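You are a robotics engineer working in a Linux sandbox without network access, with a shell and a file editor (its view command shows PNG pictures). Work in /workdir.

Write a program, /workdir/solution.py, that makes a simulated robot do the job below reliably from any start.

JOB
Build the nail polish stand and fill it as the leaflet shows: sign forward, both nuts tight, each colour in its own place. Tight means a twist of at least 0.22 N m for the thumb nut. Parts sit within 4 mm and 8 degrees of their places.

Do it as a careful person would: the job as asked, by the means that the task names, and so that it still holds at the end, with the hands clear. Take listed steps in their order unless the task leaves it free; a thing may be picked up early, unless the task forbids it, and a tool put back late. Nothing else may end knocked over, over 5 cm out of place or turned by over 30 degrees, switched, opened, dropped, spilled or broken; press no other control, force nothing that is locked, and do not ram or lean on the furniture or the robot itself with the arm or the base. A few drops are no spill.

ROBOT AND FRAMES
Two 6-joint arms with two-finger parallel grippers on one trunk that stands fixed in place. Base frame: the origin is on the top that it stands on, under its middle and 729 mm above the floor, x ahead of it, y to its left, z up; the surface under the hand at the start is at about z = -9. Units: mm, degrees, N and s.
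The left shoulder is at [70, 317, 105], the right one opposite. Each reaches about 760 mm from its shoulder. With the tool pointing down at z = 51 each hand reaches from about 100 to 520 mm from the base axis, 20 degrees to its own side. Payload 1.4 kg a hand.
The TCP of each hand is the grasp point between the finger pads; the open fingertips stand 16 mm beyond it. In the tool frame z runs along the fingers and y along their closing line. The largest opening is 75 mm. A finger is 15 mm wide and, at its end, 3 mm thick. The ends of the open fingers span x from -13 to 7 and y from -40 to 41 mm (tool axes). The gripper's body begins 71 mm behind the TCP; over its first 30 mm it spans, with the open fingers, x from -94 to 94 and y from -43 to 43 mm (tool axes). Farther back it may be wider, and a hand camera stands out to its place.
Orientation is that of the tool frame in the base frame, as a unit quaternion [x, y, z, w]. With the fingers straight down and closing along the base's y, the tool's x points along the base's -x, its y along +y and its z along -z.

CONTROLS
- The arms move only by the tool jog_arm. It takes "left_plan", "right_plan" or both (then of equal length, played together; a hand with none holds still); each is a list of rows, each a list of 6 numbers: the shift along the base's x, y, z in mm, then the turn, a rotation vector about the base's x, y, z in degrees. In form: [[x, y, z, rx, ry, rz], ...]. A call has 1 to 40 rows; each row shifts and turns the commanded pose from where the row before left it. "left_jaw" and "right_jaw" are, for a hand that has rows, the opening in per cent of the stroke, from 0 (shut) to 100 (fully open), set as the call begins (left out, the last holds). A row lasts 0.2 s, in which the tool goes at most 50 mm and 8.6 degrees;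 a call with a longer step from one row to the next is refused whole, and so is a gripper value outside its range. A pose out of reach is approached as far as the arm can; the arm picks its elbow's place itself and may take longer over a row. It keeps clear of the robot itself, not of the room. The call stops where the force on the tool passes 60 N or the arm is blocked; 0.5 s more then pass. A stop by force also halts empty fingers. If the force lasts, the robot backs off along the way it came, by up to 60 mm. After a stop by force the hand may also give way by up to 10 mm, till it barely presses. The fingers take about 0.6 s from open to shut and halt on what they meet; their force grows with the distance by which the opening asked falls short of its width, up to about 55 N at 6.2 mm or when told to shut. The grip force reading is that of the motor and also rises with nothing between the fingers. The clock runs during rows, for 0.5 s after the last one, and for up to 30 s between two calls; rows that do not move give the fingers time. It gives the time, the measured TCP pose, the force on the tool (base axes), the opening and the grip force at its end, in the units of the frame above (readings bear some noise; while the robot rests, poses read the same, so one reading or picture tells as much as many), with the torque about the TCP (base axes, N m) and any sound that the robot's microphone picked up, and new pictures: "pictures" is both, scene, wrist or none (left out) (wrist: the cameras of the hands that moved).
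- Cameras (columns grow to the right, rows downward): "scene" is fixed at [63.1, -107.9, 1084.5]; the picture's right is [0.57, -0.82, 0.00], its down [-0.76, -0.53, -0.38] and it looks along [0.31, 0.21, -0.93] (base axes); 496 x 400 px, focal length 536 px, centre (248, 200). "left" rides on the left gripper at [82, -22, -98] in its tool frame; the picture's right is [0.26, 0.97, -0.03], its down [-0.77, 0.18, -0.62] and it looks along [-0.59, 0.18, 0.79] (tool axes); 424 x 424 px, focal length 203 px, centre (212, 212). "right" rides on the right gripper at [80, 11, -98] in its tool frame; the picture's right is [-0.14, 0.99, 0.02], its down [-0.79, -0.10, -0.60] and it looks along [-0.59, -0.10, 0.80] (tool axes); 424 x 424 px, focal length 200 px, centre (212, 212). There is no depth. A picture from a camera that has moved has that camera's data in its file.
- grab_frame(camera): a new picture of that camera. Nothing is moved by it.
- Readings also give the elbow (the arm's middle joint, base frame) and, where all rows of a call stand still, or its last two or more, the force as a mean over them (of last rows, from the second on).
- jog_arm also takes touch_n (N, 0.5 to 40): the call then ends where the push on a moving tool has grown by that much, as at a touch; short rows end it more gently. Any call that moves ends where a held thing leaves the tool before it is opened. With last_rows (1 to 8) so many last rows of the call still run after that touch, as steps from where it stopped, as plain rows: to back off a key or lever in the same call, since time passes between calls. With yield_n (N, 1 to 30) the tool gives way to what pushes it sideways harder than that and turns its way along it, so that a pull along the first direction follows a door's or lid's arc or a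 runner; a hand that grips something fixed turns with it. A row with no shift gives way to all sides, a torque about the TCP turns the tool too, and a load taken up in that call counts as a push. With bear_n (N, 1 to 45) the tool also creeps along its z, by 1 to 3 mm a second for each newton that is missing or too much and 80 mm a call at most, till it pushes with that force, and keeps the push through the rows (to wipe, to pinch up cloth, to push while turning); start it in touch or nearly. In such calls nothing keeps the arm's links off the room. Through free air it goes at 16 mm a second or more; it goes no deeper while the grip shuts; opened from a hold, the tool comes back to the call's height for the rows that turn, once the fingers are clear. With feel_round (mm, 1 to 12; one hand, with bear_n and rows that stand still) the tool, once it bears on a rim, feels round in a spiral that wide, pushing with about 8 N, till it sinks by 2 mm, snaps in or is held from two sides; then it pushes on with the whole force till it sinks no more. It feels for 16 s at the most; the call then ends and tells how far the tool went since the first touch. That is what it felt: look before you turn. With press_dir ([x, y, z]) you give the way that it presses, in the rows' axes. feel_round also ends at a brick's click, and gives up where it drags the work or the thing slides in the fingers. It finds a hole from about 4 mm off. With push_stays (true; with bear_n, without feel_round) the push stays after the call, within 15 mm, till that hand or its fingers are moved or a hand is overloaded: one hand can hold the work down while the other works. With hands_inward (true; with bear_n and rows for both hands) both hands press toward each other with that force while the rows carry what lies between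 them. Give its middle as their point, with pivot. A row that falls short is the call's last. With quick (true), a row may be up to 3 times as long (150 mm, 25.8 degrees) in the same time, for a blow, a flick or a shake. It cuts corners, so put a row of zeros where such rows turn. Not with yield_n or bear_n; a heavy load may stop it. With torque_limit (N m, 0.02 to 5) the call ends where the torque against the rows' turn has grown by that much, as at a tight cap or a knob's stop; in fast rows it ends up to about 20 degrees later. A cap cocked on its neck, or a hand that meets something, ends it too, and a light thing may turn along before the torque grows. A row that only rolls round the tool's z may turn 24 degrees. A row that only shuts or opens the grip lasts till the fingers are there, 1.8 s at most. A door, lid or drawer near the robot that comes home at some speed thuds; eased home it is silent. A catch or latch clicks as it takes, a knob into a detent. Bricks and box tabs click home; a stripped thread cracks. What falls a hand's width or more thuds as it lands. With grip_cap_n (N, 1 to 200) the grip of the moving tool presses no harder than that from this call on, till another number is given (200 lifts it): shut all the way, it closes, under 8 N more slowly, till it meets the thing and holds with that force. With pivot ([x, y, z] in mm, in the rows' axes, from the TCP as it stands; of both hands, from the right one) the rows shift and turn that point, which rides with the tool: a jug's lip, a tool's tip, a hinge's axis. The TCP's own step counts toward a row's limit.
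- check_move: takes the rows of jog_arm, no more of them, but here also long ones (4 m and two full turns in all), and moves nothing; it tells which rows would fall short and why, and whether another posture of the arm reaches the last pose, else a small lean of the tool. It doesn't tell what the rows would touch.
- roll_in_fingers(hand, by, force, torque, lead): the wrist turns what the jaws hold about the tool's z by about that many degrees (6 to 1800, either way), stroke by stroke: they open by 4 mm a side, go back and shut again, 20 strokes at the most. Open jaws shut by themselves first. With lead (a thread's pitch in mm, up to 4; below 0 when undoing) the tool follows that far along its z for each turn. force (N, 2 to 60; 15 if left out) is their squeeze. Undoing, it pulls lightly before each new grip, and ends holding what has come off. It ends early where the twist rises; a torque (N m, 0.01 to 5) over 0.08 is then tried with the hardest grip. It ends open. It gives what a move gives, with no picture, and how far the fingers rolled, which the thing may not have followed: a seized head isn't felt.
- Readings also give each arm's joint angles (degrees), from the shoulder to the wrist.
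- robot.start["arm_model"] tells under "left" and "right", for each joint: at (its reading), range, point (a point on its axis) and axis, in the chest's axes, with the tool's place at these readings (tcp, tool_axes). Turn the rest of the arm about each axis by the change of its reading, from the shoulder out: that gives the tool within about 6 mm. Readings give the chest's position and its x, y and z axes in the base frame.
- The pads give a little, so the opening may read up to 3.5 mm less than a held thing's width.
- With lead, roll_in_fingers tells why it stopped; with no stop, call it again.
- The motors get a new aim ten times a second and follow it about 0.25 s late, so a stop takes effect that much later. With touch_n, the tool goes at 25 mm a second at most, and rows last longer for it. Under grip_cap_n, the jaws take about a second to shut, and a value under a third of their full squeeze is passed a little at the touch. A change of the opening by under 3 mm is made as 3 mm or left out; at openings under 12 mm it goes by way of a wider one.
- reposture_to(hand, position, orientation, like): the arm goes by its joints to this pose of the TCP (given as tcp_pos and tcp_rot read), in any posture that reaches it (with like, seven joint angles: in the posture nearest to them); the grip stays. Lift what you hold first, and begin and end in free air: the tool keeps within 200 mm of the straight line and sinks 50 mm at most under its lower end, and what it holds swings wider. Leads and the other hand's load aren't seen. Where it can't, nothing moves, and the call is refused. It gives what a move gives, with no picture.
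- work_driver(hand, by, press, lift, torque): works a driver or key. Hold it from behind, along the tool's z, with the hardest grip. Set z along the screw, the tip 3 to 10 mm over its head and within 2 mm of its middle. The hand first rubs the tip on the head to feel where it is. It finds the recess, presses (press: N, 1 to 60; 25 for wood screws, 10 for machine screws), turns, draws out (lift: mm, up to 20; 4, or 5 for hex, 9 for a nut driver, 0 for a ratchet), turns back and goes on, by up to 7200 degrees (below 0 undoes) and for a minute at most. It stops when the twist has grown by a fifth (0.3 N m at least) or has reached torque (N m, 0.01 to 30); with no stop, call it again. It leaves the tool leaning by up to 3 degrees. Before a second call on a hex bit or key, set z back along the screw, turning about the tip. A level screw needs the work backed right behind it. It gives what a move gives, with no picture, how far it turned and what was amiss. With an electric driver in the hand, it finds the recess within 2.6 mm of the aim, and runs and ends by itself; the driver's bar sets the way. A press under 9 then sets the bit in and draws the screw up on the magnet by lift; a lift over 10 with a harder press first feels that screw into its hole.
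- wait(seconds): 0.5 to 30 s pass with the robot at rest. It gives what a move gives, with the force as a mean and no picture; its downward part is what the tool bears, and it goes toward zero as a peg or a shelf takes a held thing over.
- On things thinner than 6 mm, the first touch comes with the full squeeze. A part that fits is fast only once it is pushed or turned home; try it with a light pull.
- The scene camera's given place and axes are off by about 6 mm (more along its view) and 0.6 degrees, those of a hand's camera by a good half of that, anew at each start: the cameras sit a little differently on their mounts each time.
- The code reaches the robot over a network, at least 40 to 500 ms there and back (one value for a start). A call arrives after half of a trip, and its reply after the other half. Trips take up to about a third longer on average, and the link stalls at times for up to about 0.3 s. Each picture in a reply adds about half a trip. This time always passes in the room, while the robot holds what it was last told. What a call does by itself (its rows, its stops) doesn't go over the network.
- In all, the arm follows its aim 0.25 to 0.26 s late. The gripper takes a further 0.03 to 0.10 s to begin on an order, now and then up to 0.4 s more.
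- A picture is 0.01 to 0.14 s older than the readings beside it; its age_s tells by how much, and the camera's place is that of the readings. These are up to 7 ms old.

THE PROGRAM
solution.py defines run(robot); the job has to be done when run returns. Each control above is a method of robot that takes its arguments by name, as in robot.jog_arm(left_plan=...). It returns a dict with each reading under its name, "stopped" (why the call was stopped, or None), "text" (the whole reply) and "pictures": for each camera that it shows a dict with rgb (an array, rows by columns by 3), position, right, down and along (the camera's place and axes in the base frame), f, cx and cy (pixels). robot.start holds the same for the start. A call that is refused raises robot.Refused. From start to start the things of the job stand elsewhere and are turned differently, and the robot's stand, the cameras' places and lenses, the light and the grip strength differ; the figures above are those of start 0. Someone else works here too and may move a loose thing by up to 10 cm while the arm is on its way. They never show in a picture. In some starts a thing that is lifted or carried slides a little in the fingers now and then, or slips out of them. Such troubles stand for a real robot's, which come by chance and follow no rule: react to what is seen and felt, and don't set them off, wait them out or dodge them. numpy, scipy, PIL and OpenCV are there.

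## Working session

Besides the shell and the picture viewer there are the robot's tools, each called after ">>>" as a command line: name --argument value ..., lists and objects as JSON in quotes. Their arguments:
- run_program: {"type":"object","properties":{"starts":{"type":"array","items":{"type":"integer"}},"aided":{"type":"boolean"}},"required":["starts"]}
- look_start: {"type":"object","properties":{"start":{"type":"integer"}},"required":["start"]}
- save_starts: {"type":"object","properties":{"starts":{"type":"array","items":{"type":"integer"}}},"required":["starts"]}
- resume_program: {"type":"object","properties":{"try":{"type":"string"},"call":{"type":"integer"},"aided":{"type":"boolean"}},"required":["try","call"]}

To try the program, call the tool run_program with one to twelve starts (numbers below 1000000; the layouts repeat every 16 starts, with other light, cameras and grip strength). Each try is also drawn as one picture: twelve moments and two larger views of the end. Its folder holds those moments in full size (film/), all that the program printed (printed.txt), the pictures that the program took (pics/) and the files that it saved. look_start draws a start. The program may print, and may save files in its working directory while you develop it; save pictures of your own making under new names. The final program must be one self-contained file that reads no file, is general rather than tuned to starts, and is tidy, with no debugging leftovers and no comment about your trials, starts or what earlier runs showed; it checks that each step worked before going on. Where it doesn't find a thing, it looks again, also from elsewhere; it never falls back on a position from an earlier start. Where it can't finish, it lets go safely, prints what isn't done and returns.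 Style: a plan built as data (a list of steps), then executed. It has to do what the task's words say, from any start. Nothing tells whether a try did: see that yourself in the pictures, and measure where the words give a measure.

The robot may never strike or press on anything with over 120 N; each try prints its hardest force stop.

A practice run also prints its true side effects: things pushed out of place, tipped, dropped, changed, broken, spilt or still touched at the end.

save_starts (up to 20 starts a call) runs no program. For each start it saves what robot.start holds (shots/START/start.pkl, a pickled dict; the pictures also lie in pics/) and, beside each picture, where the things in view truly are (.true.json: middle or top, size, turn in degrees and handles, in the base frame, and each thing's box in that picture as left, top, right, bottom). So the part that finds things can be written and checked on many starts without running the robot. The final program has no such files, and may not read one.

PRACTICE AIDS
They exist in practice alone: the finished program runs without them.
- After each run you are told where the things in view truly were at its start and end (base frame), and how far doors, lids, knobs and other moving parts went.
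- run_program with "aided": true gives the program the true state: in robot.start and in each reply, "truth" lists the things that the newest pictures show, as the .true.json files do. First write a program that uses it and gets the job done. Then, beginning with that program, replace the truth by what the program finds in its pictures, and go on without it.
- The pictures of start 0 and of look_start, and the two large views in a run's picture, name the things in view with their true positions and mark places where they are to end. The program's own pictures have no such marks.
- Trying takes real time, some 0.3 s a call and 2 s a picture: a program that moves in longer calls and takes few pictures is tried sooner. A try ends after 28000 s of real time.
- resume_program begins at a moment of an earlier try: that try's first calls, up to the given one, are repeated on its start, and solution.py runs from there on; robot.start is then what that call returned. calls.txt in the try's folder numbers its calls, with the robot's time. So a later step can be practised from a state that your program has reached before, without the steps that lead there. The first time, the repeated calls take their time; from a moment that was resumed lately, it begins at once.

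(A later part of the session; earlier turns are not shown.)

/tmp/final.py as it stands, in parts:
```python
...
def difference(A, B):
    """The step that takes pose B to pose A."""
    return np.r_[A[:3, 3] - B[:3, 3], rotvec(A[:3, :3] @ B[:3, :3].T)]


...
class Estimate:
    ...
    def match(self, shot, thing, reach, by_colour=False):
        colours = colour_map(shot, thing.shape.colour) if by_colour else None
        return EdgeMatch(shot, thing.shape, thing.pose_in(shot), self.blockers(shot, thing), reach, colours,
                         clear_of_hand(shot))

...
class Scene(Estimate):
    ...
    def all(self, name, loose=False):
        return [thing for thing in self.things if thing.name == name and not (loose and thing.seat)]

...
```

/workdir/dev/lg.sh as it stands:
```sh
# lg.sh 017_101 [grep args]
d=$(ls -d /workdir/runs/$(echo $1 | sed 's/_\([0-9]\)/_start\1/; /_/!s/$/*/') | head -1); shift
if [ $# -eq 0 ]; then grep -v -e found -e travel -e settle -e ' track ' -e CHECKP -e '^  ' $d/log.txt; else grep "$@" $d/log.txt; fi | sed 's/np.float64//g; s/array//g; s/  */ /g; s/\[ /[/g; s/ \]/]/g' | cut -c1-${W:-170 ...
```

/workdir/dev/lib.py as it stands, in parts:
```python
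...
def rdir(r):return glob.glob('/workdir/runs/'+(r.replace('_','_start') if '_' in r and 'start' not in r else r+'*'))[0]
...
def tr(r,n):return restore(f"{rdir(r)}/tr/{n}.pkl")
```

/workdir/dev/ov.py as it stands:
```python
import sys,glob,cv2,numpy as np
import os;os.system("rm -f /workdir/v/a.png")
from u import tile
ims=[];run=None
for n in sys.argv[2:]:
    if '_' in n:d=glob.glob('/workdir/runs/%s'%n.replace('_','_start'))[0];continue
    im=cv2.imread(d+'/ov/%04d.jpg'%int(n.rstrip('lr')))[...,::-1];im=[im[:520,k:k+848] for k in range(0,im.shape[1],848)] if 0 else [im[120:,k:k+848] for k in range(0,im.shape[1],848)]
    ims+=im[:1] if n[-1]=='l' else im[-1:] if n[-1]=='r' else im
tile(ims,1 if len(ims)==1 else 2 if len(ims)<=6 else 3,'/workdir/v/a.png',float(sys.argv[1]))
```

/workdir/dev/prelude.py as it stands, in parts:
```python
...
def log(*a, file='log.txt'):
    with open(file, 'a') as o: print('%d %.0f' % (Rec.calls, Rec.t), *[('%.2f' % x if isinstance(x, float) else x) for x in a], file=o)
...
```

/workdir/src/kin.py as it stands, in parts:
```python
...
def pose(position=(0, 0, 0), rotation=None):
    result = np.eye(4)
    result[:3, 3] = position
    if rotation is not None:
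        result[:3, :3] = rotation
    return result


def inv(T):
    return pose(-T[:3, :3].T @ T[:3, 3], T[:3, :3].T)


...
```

```bash
cd /workdir/dev; ls ../runs/035_start205/ck | sort -n | tr '\n' ' '; cat prelude.py e1.py; cat > m1.py <<'E'
from lib import *
np.set_printoptions(precision=1,suppress=True,linewidth=200)
r=sys.argv[1]
ns=sorted(int(f[:-4]) for f in os.listdir(rdir(r)+'/tr'))
for n in ns:
    if int(sys.argv[2])<=n<=int(sys.argv[3]):
        E,shots,thing,sigma=tr(r,n)
        print(n,[difference(inv(E.base.T)@t.T,pose(t.seat,np.round((inv(E.base.T)@t.T)[:3,:3])))[[0,1,2,4]] for t in E.all('shelf')+E.all('sign') if t.seat])
E
python m1.py 035_205 740 830 | sed 's/array//g; s/  */ /g'
```

```text
0.pkl 51.pkl 100.pkl 125.pkl 141.pkl 168.pkl 192.pkl 220.pkl 239.pkl 292.pkl 349.pkl 353.pkl 376.pkl 543.pkl 569.pkl 745.pkl 761.pkl 779.pkl 827.pkl 873.pkl 895.pkl 919.pkl 946.pkl 967.pkl 998.pkl 1018.pkl 1064.pkl 1094.pkl 1128.pkl 1152.pkl 1197.pkl 1208.pkl 1219.pkl 

# ---- DEV prelude
import os, pickle, traceback
np.set_printoptions(precision=2, suppress=True, linewidth=220)
cv2.setNumThreads(1)
class Rec:
    calls = 0; t = 0; last = None
    def __init__(s, r):
        s.r = r; s.start = r.start; s.Refused = r.Refused
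        for k in ('rp', 'tr', 'ck', 'ov'):
            b = '/tmp/bulk/%s/%s' % (os.path.basename(os.getcwd()), k)
            try:
                if not os.path.lexists(k): os.makedirs(b, exist_ok=True); os.symlink(b, k)
            except OSError: pass
    def __getattr__(s, n):
        f = getattr(s.r, n)
        def g(**k):
            Rec.calls += 1; d = f(**k)
            if n == 'check_move':
                if 'short' in d['text']: log('   >> CHECK', d['text'][:260])
                return d
            Rec.t = d.get('time_s', Rec.t); Rec.last = d
            with open('replies.txt', 'a') as o: o.write('#%d %s %s\n%s\n' % (Rec.calls, n, {a: (len(b) if isinstance(b, list) else b) for a, b in k.items()}, d['text']))
            if d.get('pictures'):
                os.makedirs('rp', exist_ok=True); pickle.dump(d, open('rp/%d.pkl' % Rec.calls, 'wb'))
            extra = [l for l in d['text'].split('\n') if l.strip() and not l.startswith(('left_', 'right_', 'time_s', 'chest', 'left joints', 'right joints'))]
            extra = [l for l in extra if 'icture' not in l and 'rows' not in l[:40]] if not d.get('stopped') else extra
            if d.get('truth') and d.get('pictures'): log(repr(d['truth']), file='truth.txt')
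            if extra: log('   >>', ' | '.join(extra)[:300])
            return d
        return g
def log(*a, file='log.txt'):
    with open(file, 'a') as o: print('%d %.0f' % (Rec.calls, Rec.t), *[('%.2f' % x if isinstance(x, float) else x) for x in a], file=o)
def show(E, shots, s=2):
    os.makedirs('ov', exist_ok=True); ims = []
    for v in shots[:4]:
        v.refresh(); im = cv2.resize(v.rgb, None, fx=s, fy=s, interpolation=cv2.INTER_CUBIC)
        for t in E.things:
            m = E.match(v, t, 2)
            if not len(m.points): continue
            m.equations(t.pose_in(v), .6)
            for p, e in zip(m.pixels, m.miss): cv2.circle(im, tuple(np.round((p + .5) * s - .5).astype(int)), 1, (0, 255, 0) if abs(e) < .5 else (0, 80, 255) if abs(e) < 1 else (255, 0, 0), -1)
        ims.append(im[:640][::-1, ::-1, ::-1])
    if ims: cv2.imwrite('ov/%04d.jpg' % Rec.calls, np.hstack(ims), [1, 88])
class _P(pickle.Pickler):
    def persistent_id(s, o):
        if isinstance(o, Rec): return 'robot'
        if isinstance(o, (type, Shape)):
            for k, v in globals().items():
                if v is o and k[0].isupper() and k != 'Rotation': return k
def checkpoint(*state):
    os.makedirs('ck', exist_ok=True)
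    with open('ck/%d.pkl' % Rec.calls, 'wb') as f: _P(f).dump((Rec.calls, state))
    log('CHECKPOINT cpu %.0f' % time.process_time())
def restore(path, robot=None):
    u = pickle.Unpickler(open(path, 'rb'))
    class U(pickle.Unpickler):
        def persistent_load(s, k): return robot if k == 'robot' else globals()[k]
    Rec.calls, state = U(open(path, 'rb')).load()
    return state
def record(*state):
    os.makedirs('tr', exist_ok=True)
    with open('tr/%d.pkl' % Rec.calls, 'wb') as f: _P(f).dump((Rec.calls, state))
RESUME=None
def run(robot):
    r=Rec(robot)
    try:
        w=restore('/workdir/runs/%s_start%s/ck/%d.pkl'%RESUME,r)[0] if RESUME else Worker(r)
        carry_out(r,w);checkpoint(w)
    except Exception: log(traceback.format_exc());print(traceback.format_exc()[-200:])
740 [([ 0.3, 0.9, -0.1, -0.1]), ([ 0.1, 1.4, -0.2, -0.4]), ([ 0.4, -0. , -0.1, -0. ]), ([-0.4, 0.6, 0.2, 0.1])]
742 [([ 0.5, 1.6, 0.1, -0.1]), ([ 0.2, 2.2, -0.1, -0.4]), ([0.6, 0.4, 0.1, 0.1]), ([-0.3, 1.1, 0.3, 0.4])]
745 [([ 0.5, 1.5, -0.1, -0.1]), ([ 0.2, 2.2, -0.2, -0.3]), ([ 0.4, 0.6, -0. , -0.1]), ([-0.1, 0.9, -0. , 0.1])]
747 [([ 0.6, 1.8, -0.1, -0.1]), ([ 0.4, 2.5, -0.2, -0.3]), ([ 0.4, 0.6, -0. , -0.1]), ([ 0.1, 0.9, -0.1, -0.1])]
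750 [([ 0.6, 1.8, -0.1, -0.1]), ([ 0.4, 2.5, -0.2, -0.3]), ([ 0.4, 0.6, -0. , -0.1]), ([ 0.1, 0.9, -0.1, -0.1])]
756 [([ 0.6, 1.8, -0.1, -0.1]), ([ 0.4, 2.5, -0.2, -0.3]), ([ 0.4, 0.6, -0. , -0.1]), ([ 0.1, 0.9, -0.1, -0.1])]
761 [([ 0.6, 1.8, -0.1, -0.1]), ([ 0.4, 2.5, -0.2, -0.3]), ([ 0.4, 0.6, -0. , -0.1]), ([ 0.1, 0.9, -0.1, -0.1])]
767 [([ 0.1, 0.9, 0. , -0.1]), ([-0.2, 1.2, -0.1, -0.2]), ([-0.1, 0.4, -0. , -0.1]), ([-0.5, 0.9, -0. , -0.1])]
769 [([ 0. , 0.6, 0. , -0.1]), ([-0.3, 0.8, -0.1, -0.2]), ([-0.2, 0.3, -0. , 0. ]), ([-0.7, 0.8, 0. , -0.1])]
770 [([0. , 0.8, 0.1, 0.1]), ([-0.7, 1.2, 0.1, -0.1]), ([0.1, 0.1, 0.1, 0. ]), ([-0. , 0.6, 0. , 0.3])]
771 [([1. , 0.7, 0. , 0. ]), ([-1.4, 1. , 0.1, -0. ]), ([-1.6, 0.1, 0.9, 1.2]), ([ 1.9, -0.4, -0.1, 3.8])]
772 [([ 1.4, 0.6, -0.1, -0. ]), ([-1.9, 1. , 0.2, 0.1]), ([-2.1, -1. , 1.7, 3.6]), ([ 2.2, -0.5, -0.3, 3.5])]
773 [([ 1.6, 0.6, -0.1, -0.1]), ([-2.1, 0.8, 0.2, 0.1]), ([-2.2, -1.2, 1.9, 3.7]), ([ 1.8, -0.6, -0.2, 3.5])]
774 [([ 2.3, 0.8, -0.1, -0. ]), ([-1.6, 0.6, 0.1, 0.1]), ([-2.2, -1.2, 1.6, 3. ]), ([ 1. , -0.5, -0.2, 2.8])]
775 [([3.3, 1.4, 0. , 0.1]), ([-0.4, 0.7, -0. , 0.2]), ([-1.9, -1.3, 1.3, 2.4]), ([ 0.7, -0.6, -0.2, 2.2])]
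776 [([3.6, 2. , 0.1, 0.2]), ([ 0.8, 1.5, -0.1, 0.1]), ([-2.6, -0.9, 0.7, 1.4]), ([-1.3, -0.4, -0.1, 1.1])]
777 [([ 4.8, -0.1, 0.1, 0.3]), ([-0.1, -0.1, -0.1, 0.2]), ([-0.5, -0.4, 0.1, 0. ]), ([-1.2, -0. , 0.2, -0.1])]
778 [([ 6.9, -0.3, 0.3, 0. ]), ([-0. , -0. , -0.1, 0.3]), ([-0.2, -0. , -0.1, -0.1]), ([-0.8, 0.4, 0.1, -0.3])]
779 [([ 7.8, -0.8, 0.6, -0.4]), ([ 0. , -0.1, -0.1, 0.3]), ([-0.2, -0.2, -0.1, -0.1]), ([-0.8, 0.1, 0.1, -0.2])]
795 [([ 7.5, -0.2, 0.4, 0.1]), ([-0.2, 0. , -0.1, 0. ]), ([-1.1, 0.2, -0.1, -0.2]), ([-0.9, 0.2, 0.2, 1. ])]
797 [([ 7.5, -0.2, 0.4, 0.1]), ([-0.2, 0. , -0.1, 0. ]), ([-1.1, 0.2, -0.1, -0.2]), ([-0.9, 0.2, 0.2, 1. ])]
801 [([ 7.5, -0.2, 0.4, 0.1]), ([-0.2, 0. , -0.1, 0. ]), ([-1.1, 0.2, -0.1, -0.2]), ([-0.9, 0.2, 0.2, 1. ])]
803 [([ 7.5, -0.2, 0.4, 0.1]), ([-0.2, 0. , -0.1, 0. ]), ([-1.1, 0.2, -0.1, -0.2]), ([-0.9, 0.2, 0.2, 1. ])]
808 [([ 7.5, -0.2, 0.4, 0.1]), ([-0.2, 0. , -0.1, 0. ]), ([-1.1, 0.2, -0.1, -0.2]), ([-0.9, 0.2, 0.2, 1. ])]
815 [([ 7.5, -0.2, 0.4, 0.1]), ([-0.2, 0. , -0.1, 0. ]), ([-1.1, 0.2, -0.1, -0.2]), ([-0.9, 0.2, 0.2, 1. ])]
820 [([ 7.5, -0.2, 0.4, 0.1]), ([-0.2, 0. , -0.1, 0. ]), ([-1.1, 0.2, -0.1, -0.2]), ([-0.9, 0.2, 0.2, 1. ])]
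821 [([ 7.3, -0.2, 0.4, 0.2]), ([-0.2, 0. , -0.1, 0.1]), ([-0.8, 0.3, -0.2, -0.1]), ([-0.7, 0.3, 0. , 1.4])]
822 [([ 7.3, -0.1, 0.3, 0.3]), ([-0.2, 0. , -0.1, 0.1]), ([-0.7, 0.2, -0.1, -0.1]), ([-0.7, 0.3, 0.1, 1.3])]
823 [([ 6.4, -0.2, 0.2, 0.4]), ([-0.2, -0.1, -0.1, 0.1]), ([-0.6, 0.3, -0.2, -0.1]), ([-0.5, 0.4, 0.1, 1.1])]
827 [([ 6.6, -0.1, 0.2, -0. ]), ([-0.2, -0.2, -0.1, 0.1]), ([ 0.6, 0.1, -0.1, -0.1]), ([-0.4, 0. , 0.2, 0.9])]
829 [([ 6.6, -0.2, 0.2, 0.2]), ([-0.3, -0.3, -0.1, 0.1]), ([ 0.6, 0. , -0.1, -0.1]), ([-0.5, -0.5, 0. , 1.7])]
```

```bash
cd /workdir/dev; python ov.py 0.7 035_205 767 769 770 772; sh lg.sh 035_205 -e . | awk '$1>=745&&$1<=772' | cut -c1-150; grep -A14 -E '^#(766|767|769|770|771) ' ../runs/035_start205/replies.txt | grep -e '^#' -e left_tcp_pos -e left_force -e 'left_joint'
```

```text
745 1340 track nut [-0.12 0.02 -0.24 0.05 0.43 -0.] 0.86 63.19
745 1340 nut [-0.28 -0.97 -0.25]
745 1340 CHECKPOINT cpu 122
745 1340 STEP fill pocket 1 of the back row
745 1340 hops [('left', (2.0), ([-2.12, 0. , 59.12]), ([0.71, 0. , -0.71]), ([35. , 67.5, 80.]))]
745 1340 travel left [57.45 -18.35 43.28 -67.18 -9.62 -7.96] 3
747 1346 ALIGN left [0.61 0.59 0.56 0.55 0.53] 223.10
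747 1346 track bottle [0.47 -0.02 0.18 0.12 -0.44 -0.36] 0.84 90.98
747 1346 settle [0.65 -4.47 5.8 -0.05 0.11 0.37]
748 1348 settle [1.33 -1.23 -0.42 0.08 0.14 0.24]
750 1350 track bottle [8.76 -0.79 -0.03 -0.52 -0.17 -0.1] 0.55 22.00
750 1350 settle [-8.06 -1.83 2.54 0.72 0.46 0.36]
751 1352 settle [0.88 -0.84 -1.17 -0.36 0.16 -0.22]
752 1354 gripped 13.40 27.10 [0.41 -0.13 -2.01 -0.06 0.23 -0.03]
756 1358 ALIGN left [0.64 0.62 0.57 0.57 0.56] 225.16
756 1358 track bottle [5.45 3.18 -4.89 -1.74 3.18 1.54] 0.56 87.96
756 1358 travel left [-1.3 -42.64 36.97 -38.54 10.22 14.81] 5
758 1367 travel right [66.33 21.63 -14.99 -63.65 21.97 52.94] 3
761 1372 track bottle [-0.36 -0.35 -0.54 -0.38 -2.28 0.1] 0.81 112.68
761 1372 SLIP [3.57 -0.1 -6.93 -2.37 0.26 1.68]
761 1372 FAILED the bottle slipped in the fingers
761 1372 CHECKPOINT cpu 127
761 1372 STEP fill pocket 1 of the back row
761 1372 travel right [-10. -28. 6. -14. 0. 0.] 3
763 1379 hops [('left', (4.9), ([5.31, -0.08, 56.78]), ([0.71, -0.04, -0.7]), ([35. , 67.5, 80.]))]
763 1379 travel left [0.83 -39.78 35.06 -37.41 7.52 13.53] 2
764 1380 travel right [63.56 25.49 -25.25 -45.64 27.44 52.31] 3
767 1387 track bottle [0.25 -0.22 -0.28 0.14 0.47 -0.1] 0.84 106.48
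769 1390 ALIGN right [0.62 0.6 0.19 0.16 0.79] 831.72
769 1390 track bottle [-0.08 0.11 0.36 -0.09 0.46 0.11] 0.83 106.09
770 1393 ALIGN left [0.5 0.49 0.4 0.43 0.5] 521.71
770 1393 ALIGN right [0.52 0.54 0.23 0.2 0.47] 856.79
770 1393 track bottle [-0.07 -0.07 -0.23 0.04 -0.58 0.02] 0.86 105.85
770 1393 peck [8.2 -2.87 13.81] [0.41 -4.42 0.39] [0. 0. 0. 0. 0. 0.] 4.00
771 1398 ALIGN right [0.61 0.58 0.26 0.17 0.53] 882.24
771 1398 track bottle [-0.03 -0.04 -0.06 0.09 -0.02 -0.02] 0.83 105.78
771 1398 peck [7.88 -1.92 13.03] [-0.08 -3.91 -0.21] [-5.41 0.46 0. -0.08 0.83 0.] 5.50
772 1402 ALIGN right [0.61 0.59 0.25 0.18 0.52] 885.43
772 1402 track bottle [0.02 -0.08 -0.02 0.08 -0.19 -0.08] 0.86 105.74
772 1402 peck [7.4 -1.77 12.95] [-0.22 -3.74 -0.35] [-8.53 0.42 0. -0.07 1.28 0.] 7.00
#766 jog_arm {'right_plan': 27}
left_tcp_pos: [279.8, 314.8, 178.8]
left_force: [-0.9, -0.3, -1.8]
left_joint angles: [-0.8, -39.0, 0.0, 124.9, 52.9, 97.6, 13.6]
#767 jog_arm {'left_plan': 1, 'right_plan': 1, 'pictures': 'wrist'}
left_tcp_pos: [279.8, 314.7, 178.8]
left_force: [-1.0, -0.3, -2.6]
left_joint angles: [-0.8, -39.0, 0.0, 124.9, 52.9, 97.6, 13.6]
#769 jog_arm {'left_plan': 6, 'right_plan': 6, 'pictures': 'wrist'}
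left_tcp_pos: [282.2, 315.3, 175.6]
left_force: [-1.6, -1.4, 3.2]
left_joint angles: [-0.8, -42.2, 0.0, 128.6, 48.8, 97.6, 13.3]
#770 jog_arm {'left_plan': 8, 'right_plan': 8, 'pictures': 'wrist'}
left_tcp_pos: [290.2, 317.1, 174.4]
left_force: [-2.4, -0.2, 5.3]
left_joint angles: [-1.0, -42.0, 0.0, 129.7, 45.9, 98.0, 13.3]
#771 jog_arm {'left_plan': 8, 'right_plan': 8, 'pictures': 'wrist'}
left_tcp_pos: [290.7, 317.5, 174.7]
left_force: [-2.4, -0.3, 6.2]
left_joint angles: [-1.9, -41.3, 0.0, 129.1, 46.4, 96.7, 12.6]
```

View /workdir/v/a.png

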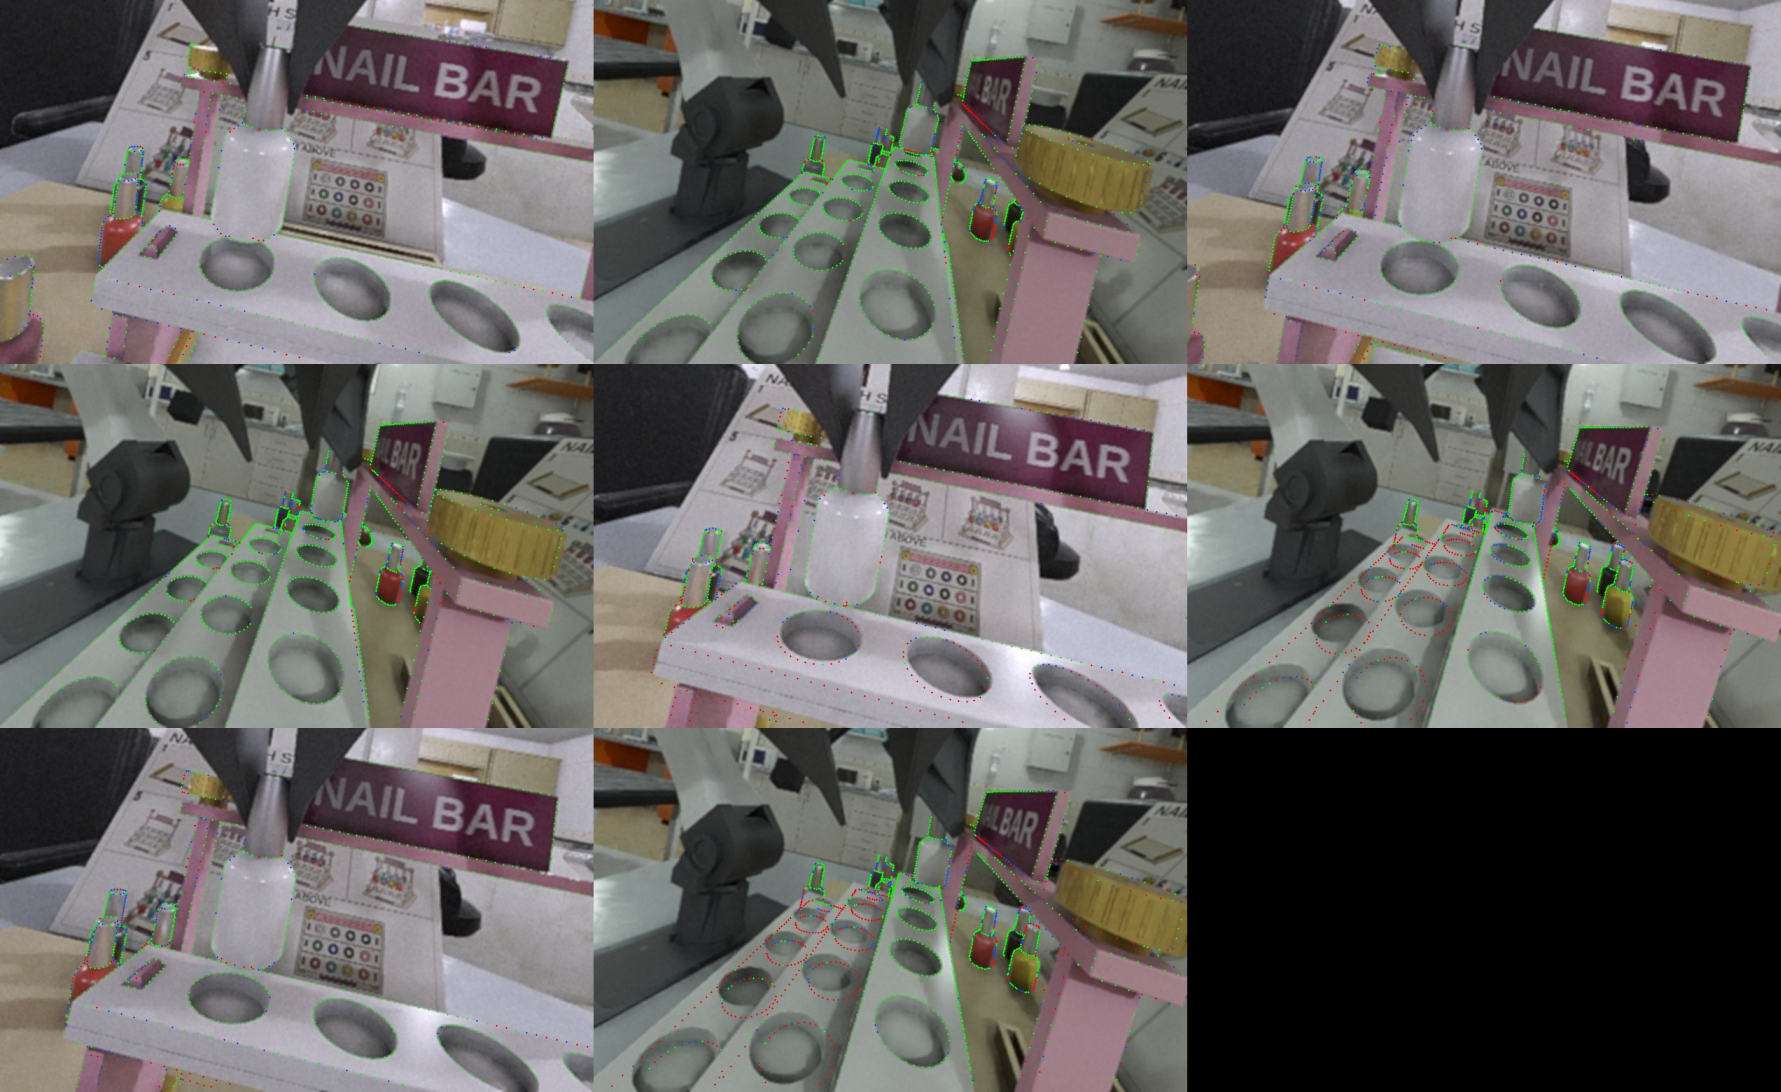

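```bash
cd /workdir/dev; python ov.py 1 035_205 747 750 756; cat ../src/grasps.py
```

```text
# ---------------------------------------------------------------- choosing grips

Grip = collections.namedtuple("Grip", "T width opening cost")
Hold = collections.namedtuple("Hold", "cost turn away")
Hop = collections.namedtuple("Hop", "cost arm grip take leave goal")
NO_HOLD = Hold(np.inf, None, None)
LIFT = 26.0
STROKE = 90.0
REGRIP_COST = 1.0


def side_grips():
    spots = ((-9, 46, 0.6), (6, 44, 0.2), (22, 50, 0), (24, 64, 0.2), (35, 74, 0.6), (67, 115, 2), (67, 132, 2.4))
    by_faces = [Grip(pose((x, 0, z), hand_turn(yaw, lean)), 6, opening, cost + abs(lean - 25) / 60 + yaw / 120 + 40 / opening)
                for x, z, cost in spots for yaw in (0, 180) for lean in range(-60, 71, 5) for opening in (20, 32)
                if x > 60 or lean * (90 - yaw) >= 0]
    across_post = [Grip(pose((67, 0, z), hand_turn(yaw, lean)), 16, 38, 5 + abs(lean - 25) / 60)
                   for z in (118, 132) for yaw in (-90, 90) for lean in range(-40, 91, 10)]
    lying_flat = [Grip(pose((67, 0, z), hand_turn(yaw, lean)) @ pose((0, 0, -17.5)), 16, 34, 9)
                  for z in (95, 110) for yaw in (-90, 90) for lean in (55, 60, 65, 75, 90, -75, -90)]
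    return by_faces + across_post + lying_flat


def shelf_grips():
    return [Grip(pose((0, y, z), hand_turn(90, lean)), 42, opening, cost + abs(y) / 30 + abs(lean - 15) / 40 + 12 / (opening - 42))
            for z, cost in ((11, 0), (19.5, 3)) for y in (0, -20, -45, -70, -95, 30) for lean in range(-25, 56, 5)
            for opening in (52, 60) if z < 15 or abs(y) < 50]


def sign_grips():
    return [Grip(pose((0, y, 29), hand_turn(yaw, lean)), 4.6, 26, abs(y) / 30 + abs(lean - 15) / 40)
            for y in (0, -25, 25, -50, 50) for yaw in (-90, 90) for lean in range(-45, 61, 5)]


def nut_grips():
    from_top = [Grip(pose((0, 0, 10), hand_turn(0, lean)) @ pose((0, 0, -11)), 24, opening, abs(lean - 20) / 20 + 12 / (opening - 25))
                for lean in range(0, 36, 5) for opening in (35, 45)]
    turning_over = [Grip(pose((0, 0, 8.3 + 2.2 * math.cos(math.radians(lean))), hand_turn(0, lean)) @ pose((0, 0, -12.5)), 24, 40, 2.5)
                    for lean in range(45, 350, 10)]
    return from_top + turning_over


def bottle_grips():
    by_cap = [Grip(pose((0, 0, 57), hand_turn(0, lean)) @ pose((0, 0, -3)), 14, 34, abs(lean - 20) / 50)
              for lean in (-60, -50, -40, -20, 0, 10, 20, 30, 35, 40, 45, 50, 60)]
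    by_cap += [Grip(pose((0, 0, 57), hand_turn(yaw, lean)) @ pose((0, 0, -8)), 14, 28, 2.5 + abs(lean - 20) / 50)
               for lean in range(-30, 51, 10) for yaw in (0, 7.5)]
    by_body = [Grip(pose((0, 0, 20), hand_turn(0, lean)) @ pose((0, 0, -8)), 27.5, 46, 2 + abs(abs(lean) - 90) / 50)
               for lean in (-130, -110, -90, -70, 70, 90, 110, 130)]
    return by_cap + by_body


GRIPS = {"side": side_grips(), "shelf": shelf_grips(), "sign": sign_grips(), "nut": nut_grips(), "bottle": bottle_grips()}
TILTS_TO_TAKE, TILTS_TO_FIT = {"sign": (0, -6, 6, -12, 12)}, {"sign": (0, -4, -8, -11)}
TILTS_TO_SET_DOWN = {"nut": (0, -10, 10)}
SYMMETRY = {"side": turns(1), "shelf": turns(2), "sign": turns(1), "nut": turns(24), "bottle": turns(24)}


class Station:
    """A pose of a thing at which it is taken or set down, with the cost of each grip there."""

    def __init__(self, thing, T, room, tilts=None):
        self.grips, self.T, self.room = GRIPS[thing.name], T, room
        self.turns = [(abs(tilt) / 3, pose(rotation=rot(EY * tilt)) @ turn)
                      for tilt in (tilts or {}).get(thing.name, [0]) for turn in SYMMETRY[thing.name]]
        self.itself = Obstacles([(thing.shape, T)])
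        self.known = {}

    def hold(self, arm, grip):
        """The cost of a grip here, the turn of the thing onto itself that it takes, and the open hand's way out."""
        if (arm, id(grip)) not in self.known:
            choices, best = [], NO_HOLD
            for cost, turn in self.turns:
                T = self.T @ turn @ grip.T
                if T[2, 2] < -0.2:
                    q, margin = arm.calibration.roughly_for(T)
                    if margin > 3:
                        margin = min(margin, arm.calibration.roughly_for(shifted(T, EZ * LIFT))[1] + 1)
                    if margin > 3:
                        awkward = (min(q[2] + 30, 0) / 10) ** 2 + (q[4] / 70) ** 2 + (q[5] / 130) ** 2
                        cost += 8 / margin + awkward + arm.misgiving(T)
                        choices.append((cost, turn, T, q))
            for cost, turn, T, q in sorted(choices, key=lambda choice: choice[0]):
                if cost + 0.5 < best.cost:
                    gap, away = self._way_out(arm, grip, T, q)
                    if gap > 0 and cost + 8 / (gap + 1) < best.cost:
                        best = Hold(cost + 8 / (gap + 1), turn, away)
            self.known[arm, id(grip)] = best
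        return self.known[arm, id(grip)]

    def _way_out(self, arm, grip, T, q):
        balls = hand_balls(grip.opening, arm.calibration.mount)
        upper, placed = balls[:, 2] < -20, moved_balls(T, balls)

        def gap_at(shift):
            moved = placed + np.r_[shift, 0]
            return min(self.room.gap(moved[upper]) - 3, 2 * self.room.gap(moved[~upper]), 3 * self.itself.gap(moved) - 12)

        best, here = (0, None), gap_at(np.zeros(3))
        if here > 0 and arm.gap(q, self.room, balls[-1:]) > 3:
            for way in (EZ, unit(EZ - T[:3, 2]), -T[:3, 2], unit(T[:3, 0] / 2 - T[:3, 2])):
                swept = np.vstack([moved_balls(T, gripper_balls(width)[:40]) for width in np.linspace(0, grip.opening, 4)])
                far = next((far for far in range(20, 110, 6) if self.itself.gap(swept + np.r_[way * far, 0]) > 10), None)
                if far and best[0] < here and arm.calibration.roughly_for(shifted(T, way * far))[1] > 2:
                    gap = min(here, *(gap_at(way * far * t) for t in (0.25, 0.5, 0.75, 1)))
                    best = max(best, (gap, way * far), key=lambda choice: choice[0])
        return best


def stop_at(thing, T, room):
    """The stations for setting a thing down at a pose and for taking it again."""
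    station = Station(thing, T, room)
    return Station(thing, T, room, TILTS_TO_SET_DOWN) if thing.name in TILTS_TO_SET_DOWN else station, station


class InHand:
    """The station of a thing that an arm holds already."""

    def __init__(self, arm):
        self.arm, self.known = arm, {}
        self.grips = [arm.grasp._replace(T=inv(arm.held.T), cost=0)]

    def hold(self, arm, grip):
        return Hold(0.7, pose(), None) if arm is self.arm and grip is self.grips[0] else NO_HOLD


def best_hop(arms, start, end):
    """The best way to carry a thing from one station to another in one grip, or None."""
    best = None
    first, second = (end, start) if len(end.known) > len(start.known) else (start, end)
    for grip, arm in itertools.product(sorted(start.grips, key=lambda grip: grip.cost), arms):
        limit = np.inf if best is None else best.cost
        if grip.cost + 1.4 < limit and grip.cost + first.hold(arm, grip).cost + 0.7 < limit:
            cost = grip.cost + first.hold(arm, grip).cost + second.hold(arm, grip).cost
            if cost < limit:
                best = Hop(cost, arm, grip, start.hold(arm, grip), end.hold(arm, grip), end.T)
    return best


def cost_of(hops):
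    return sum(np.inf if hop is None else hop.cost + REGRIP_COST for hop in hops)


def best_hops(arms, start, end, stops):
    """The best way from one station to another that sets the thing down at one or two of the stops, or None."""
    def cheapest(reached):
        """The cheapest few (hop, stop) pairs for each way up in which the thing rests there."""
        counts = collections.defaultdict(itertools.count)
        return [pair for pair in sorted(reached, key=lambda pair: pair[0].cost) if next(counts[round(pair[1].T[2, 2])]) < 12]

    best, found, outward, inward = [None], 0, [], []
    for arrival, departure in stops:
        hops = [best_hop(arms, start, arrival), best_hop(arms, departure, end)]
        for hop, stop, reached in zip(hops, (departure, arrival), (outward, inward)):
            if hop:
                reached.append((hop, stop))
        best, found = min(best, hops, key=cost_of), found + all(hops)
        if found >= 6:
            break
    if not found:
        for first, one in cheapest(outward):
            best = min([best] + [[first, best_hop(arms, one, two), last] for last, two in cheapest(inward)], key=cost_of)
            if all(best):
                break
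    return best if all(best) else None


def best_stroke(arms, T, room):
    """The arm, the grip and the yaw from which a nut at this pose is best turned clockwise by a stroke."""
    choices, yaws = [], np.arange(0, -360, -7.5)
    for arm, grip in itertools.product(arms, [grip for grip in GRIPS["nut"] if grip.opening < 40]):
        balls, ease = hand_balls(grip.opening, arm.calibration.mount), []
        for yaw in yaws:
            tool = pose(T[:3, 3], rot(EZ * yaw)) @ grip.T
            q, margin = arm.calibration.roughly_for(shifted(tool, EZ * 14))
            gap = min(room.gap(moved_balls(tool, balls[balls[:, 2] < 5])), arm.gap(q, room, balls[-1:])) if margin > 0 else 0
            ease.append(min(margin, 1.5 * gap, 12) - abs(q[1] - 10) / 20)
        choices += [(np.roll(ease, -k)[:round(STROKE / 7.5) + 1].min(), arm, grip, yaw) for k, yaw in enumerate(yaws)]
    return max(choices, key=lambda choice: choice[0])
```

View /workdir/v/a.png

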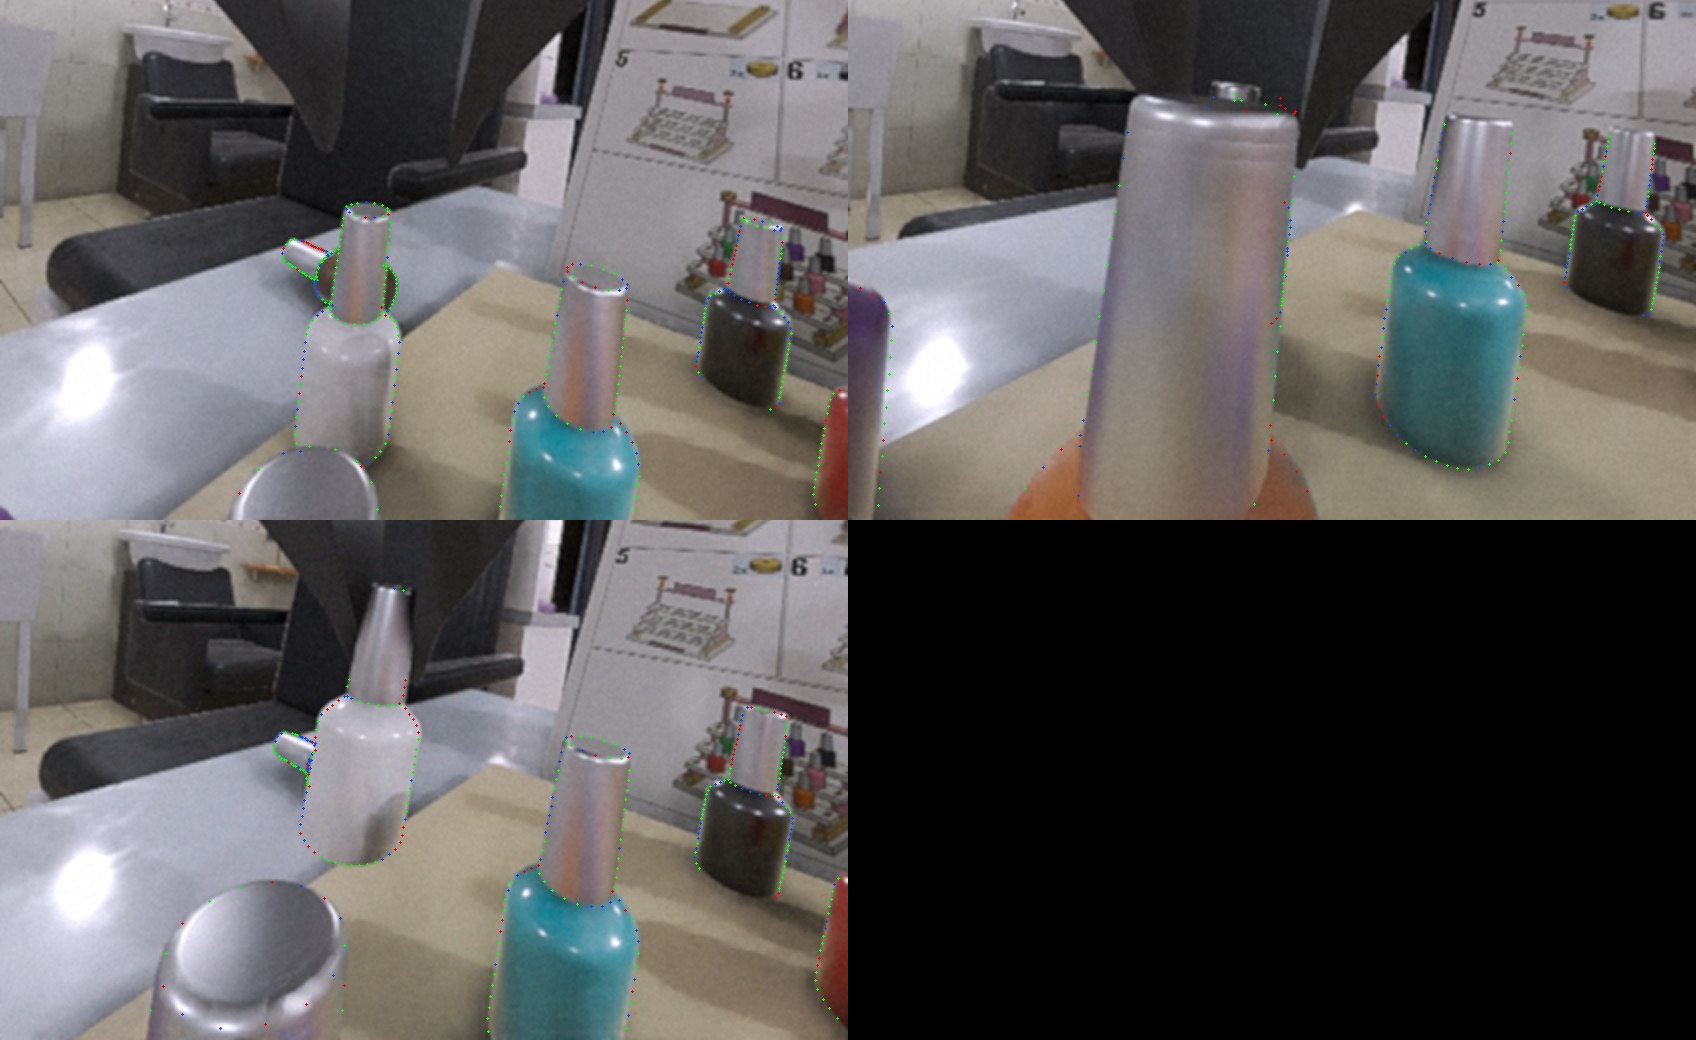

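```bash
cd /workdir
cat > dev/m2.py <<'E'
import re,glob,collections,numpy as np
tot=collections.defaultdict(list);big=[]
for f in sorted(glob.glob('/workdir/runs/03[45]*/log.txt')):
    for l in open(f):
        m=re.match(r'(\d+) \d+ (track|LOST) (\w+) \[(.*)\] (\S+) (\S+)',l)
        if m:
            d=np.array(m[4].split(),float);t=float(m[6]);tot[m[3]].append(t)
            if t<40 and (np.linalg.norm(d[:3])>2 or m[2]=='LOST'):print(f[14:26],l.strip())
        m=re.match(r'(\d+) \d+ peck \[([^]]*)\]',l)
        if m:
            z=np.array(m[2].split(),float)[2::3].min()
            if z>3.5:big.append((f[14:26],m[1],z))
for k,v in tot.items():print(k,len(v),np.percentile(v,[0,1,5,20,50]))
print(big)
E
python dev/m2.py; grep -h -B1 CHECK\  runs/03[45]*/log.txt | grep -v '^--' | cut -c1-150; sed -n 1,200p src/hand.py | grep -n -A22 'LINK_SHAPES ='
```

```text
034_start177 251 568 track nut [-1.21  0.24  1.83 -0.12 -0.2  -0.01] 0.87 33.65
034_start178 949 1822 track bottle [-1.91  0.46  0.39  0.31 -0.03 -0.  ] 0.80 39.11
034_start179 413 765 track nut [ 1.3  -0.64 -1.8   0.4   0.31 -0.02] 0.86 38.88
034_start182 412 774 track nut [-1.51 -0.05  1.68  0.28 -1.12 -0.17] 0.75 36.95
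034_start184 435 835 track nut [ 1.16  2.37 -0.39 -0.07 -0.2  -0.01] 0.83 36.88
034_start184 899 1711 track bottle [ 2.27  0.16 -1.1  -0.21  0.84 -0.14] 0.72 24.07
034_start185 439 950 track nut [-0.35  2.22  0.08 -0.58  0.18 -0.02] 0.83 34.04
034_start185 695 1449 track bottle [ 2.48  1.36 -0.72  0.08  0.16  0.31] 0.80 38.51
034_start185 837 1766 track bottle [-1.37 -0.81 -1.31  0.83 -0.34  0.47] 0.79 32.94
034_start189 1039 3001 track side [ 0.16  7.85 -0.05  1.45  0.36  0.71] 0.62 38.46
034_start189 1306 3760 track side [ 9.42 -1.01 -0.22 -0.73  0.69 -1.33] 0.71 33.50
034_start189 1310 3767 track side [11.53  5.5  -0.5   0.66  0.19  0.46] 0.74 23.52
034_start189 1373 3940 LOST side [0. 0. 0. 0. 0. 0.] 0.55 16.26
035_start188 419 810 track nut [-1.98 -0.83  0.56 -0.68  0.12 -0.01] 0.82 38.03
035_start195 486 1199 track nut [ 1.76  1.03 -0.71 -0.45 -0.45 -0.01] 0.82 39.27
035_start205 750 1350 track bottle [ 8.76 -0.79 -0.03 -0.52 -0.17 -0.1 ] 0.55 22.00
035_start206 251 629 track sign [-1.34 -0.16 -2.07 -0.15 -1.63 -0.09] 0.81 35.00
035_start206 253 634 track sign [ 0.95  0.48 -2.1   0.23 -1.31 -0.34] 0.84 36.00
side 593 [ 16.26    62.7128  84.724  113.198  167.63  ]
shelf 574 [159.21   164.39   175.5945 202.44   321.915 ]
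sign 292 [ 35.      41.46    56.3415  80.81   154.91  ]
nut 986 [19.05   28.7765 31.815  37.93   53.525 ]
bottle 2589 [22.     40.8044 57.548  72.218  95.11  ]
[('035_start205', '770', np.float64(13.81)), ('035_start205', '771', np.float64(13.03)), ('035_start205', '772', np.float64(12.95)), ('035_start205', '773', np.float64(13.28)), ('035_start205', '774', np.float64(13.49)), ('035_start205', '775', np.float64(13.76)), ('035_start205', '1150', np.float64(4.76))]
901 1717 travel left [-74.96  -9.84  36.6  -21.76  39.49 -78.  ] 5
904 1726    >> CHECK left hand would fall short: row 5, 6, 7, 8, 9, 10, 11, 12, 13, 14, 16 (row 5: the arm can't take that pose from this posture; sho
217 644 travel left [ -9.77 -38.16  42.07  -8.68  13.6    7.28] 2
218 644    >> CHECK left hand would fall short: row 8, 9 (row 8: the arm would meet the robot's body; short by 4.0 mm and 1.0 degrees; no clear postur
218 644 travel left [ -9.77 -38.16  42.07  -8.68  13.6    7.28] 2
219 644    >> CHECK left hand would fall short: row 8, 9 (row 8: the arm would meet the robot's body; short by 4.0 mm and 1.0 degrees; no clear postur
219 644 travel left [ -9.77 -38.16  42.07  -8.68  13.6    7.28] 2
220 644    >> CHECK left hand would fall short: row 8, 9 (row 8: the arm would meet the robot's body; short by 4.0 mm and 1.0 degrees; no clear postur
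856 1686   settle [-1.45 -0.48  0.36  0.37 -0.13  0.02]
857 1686    >> CHECK left hand would fall short: row 5 (row 5: the arm would meet the robot's body; short by 5.0 mm and 0.0 degrees; no clear posture 
877 1716 travel left [-65.04 -20.98  30.79 -15.08  30.54 -97.98] 3
878 1716    >> CHECK left hand would fall short: row 20, 21, 22, 23, 24, 25, 26, 27, 28, 29, 30 (row 20: the arm can't take that pose from this postur
1123 2274 travel left [ 89.69  -6.88  44.54  -5.7  -33.23 -16.2 ] 2
1124 2274    >> CHECK left hand would fall short: row 13, 14, 15 (row 13: the arm would meet the robot's body; short by 7.0 mm and 5.0 degrees; no cle
1126 2282 travel left [ 89.69  -6.88  44.54  -5.7  -33.23 -16.2 ] 2
1127 2282    >> CHECK left hand would fall short: row 13, 14, 15 (row 13: the arm would meet the robot's body; short by 7.0 mm and 5.0 degrees; no cle
1127 2282 travel left [ 89.69  -6.88  44.54  -5.7  -33.23 -16.2 ] 2
1128 2282    >> CHECK left hand would fall short: row 13, 14, 15 (row 13: the arm would meet the robot's body; short by 7.0 mm and 5.0 degrees; no cle
1203 2450 travel left [ 53.95 -19.    40.32  -7.15 -21.02 -10.51] 2
1204 2450    >> CHECK left hand would fall short: row 9, 10 (row 9: the arm would meet the other arm; short by 17.0 mm and 6.0 degrees; no clear postu
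1206 2458 travel left [ 53.95 -19.    40.32  -7.15 -21.02 -10.51] 2
1207 2458    >> CHECK left hand would fall short: row 9, 10 (row 9: the arm would meet the robot's body; short by 9.0 mm and 3.0 degrees; no clear pos
1207 2458 travel left [ 53.95 -19.    40.32  -7.15 -21.02 -10.51] 2
1208 2458    >> CHECK left hand would fall short: row 9, 10 (row 9: the arm would meet the robot's body; short by 9.0 mm and 3.0 degrees; no clear pos
712 1621 travel right [ 79.91  43.34 -37.52 -47.02 -18.39 -77.23] 2
713 1621    >> CHECK right hand would fall short: row 28, 29 (row 28: the arm would meet the other arm; short by 16.0 mm and 1.0 degrees; no clear pos
713 1621 travel right [ 79.91  43.34 -37.52 -47.02 -18.39 -77.23] 2
714 1621    >> CHECK right hand would fall short: row 28, 29 (row 28: the arm would meet the other arm; short by 16.0 mm and 1.0 degrees; no clear pos
714 1621 travel right [ 79.91  43.34 -37.52 -47.02 -18.39 -77.23] 2
715 1621    >> CHECK right hand would fall short: row 28, 29 (row 28: the arm would meet the other arm; short by 16.0 mm and 1.0 degrees; no clear pos
833 1961 travel left [-11.22 -72.02  64.88 -59.51  20.33   7.37] 4
836 1974    >> CHECK left hand would fall short: row 5, 6 (row 5: the arm would meet the robot's body; short by 13.0 mm and 3.0 degrees; no clear post
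836 1974 travel left [-11.22 -72.02  64.88 -59.51  20.33   7.37] 3
837 1974    >> CHECK left hand would fall short: row 8, 9 (row 8: the arm would meet the robot's body; short by 12.0 mm and 3.0 degrees; no clear post
839 1980 travel left [-11.22 -72.02  64.88 -59.51  20.33   7.37] 4
840 1980    >> CHECK left hand would fall short: row 34, 35 (row 34: the arm would meet the robot's body; short by 19.0 mm and 3.0 degrees; no clear p
70:LINK_SHAPES = {0: Shape(None).post(0, 0, 58, -105, 45).solid((-36, -106, -105), (36, 106, -47)),
71-               1: Shape(None).post(0, 0, 48, -35, 300),
72-               2: Shape(None).solid((-40, -42, -38), (60, 42, 95)).solid((60, -38, 25), (278, 38, 95)),
73-               3: Shape(None).solid((-33, -33, -107), (82, 33, 0))}
74-LINK_BALLS = {1: [(0, 0, z, 48) for z in (170, 220, 264)],
75-              2: [(x, 0, 60, 42) for x in (45, 95, 145, 195, 245)],
76-              3: [(0, 0, -74, 36), (62, 0, -74, 36), (50, 0, -30, 30)]}
77-
78-
79-def finger_cut(z):
80-    """The x of a finger's back edge and its thickness at this z."""
81-    levels, backs, widths = np.array(FINGER_CUTS[::-1], float).T
82-    return np.interp(z, levels, backs), np.interp(z, levels, widths)
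83-
84-
85-def camera_middle(mount):
86-    return apply(mount, (0, 0, -16))
87-
88-
89-@functools.lru_cache(None)
90-def gripper_balls(width):
91-    balls = []
92-    for z in FINGER_LEVELS:
```

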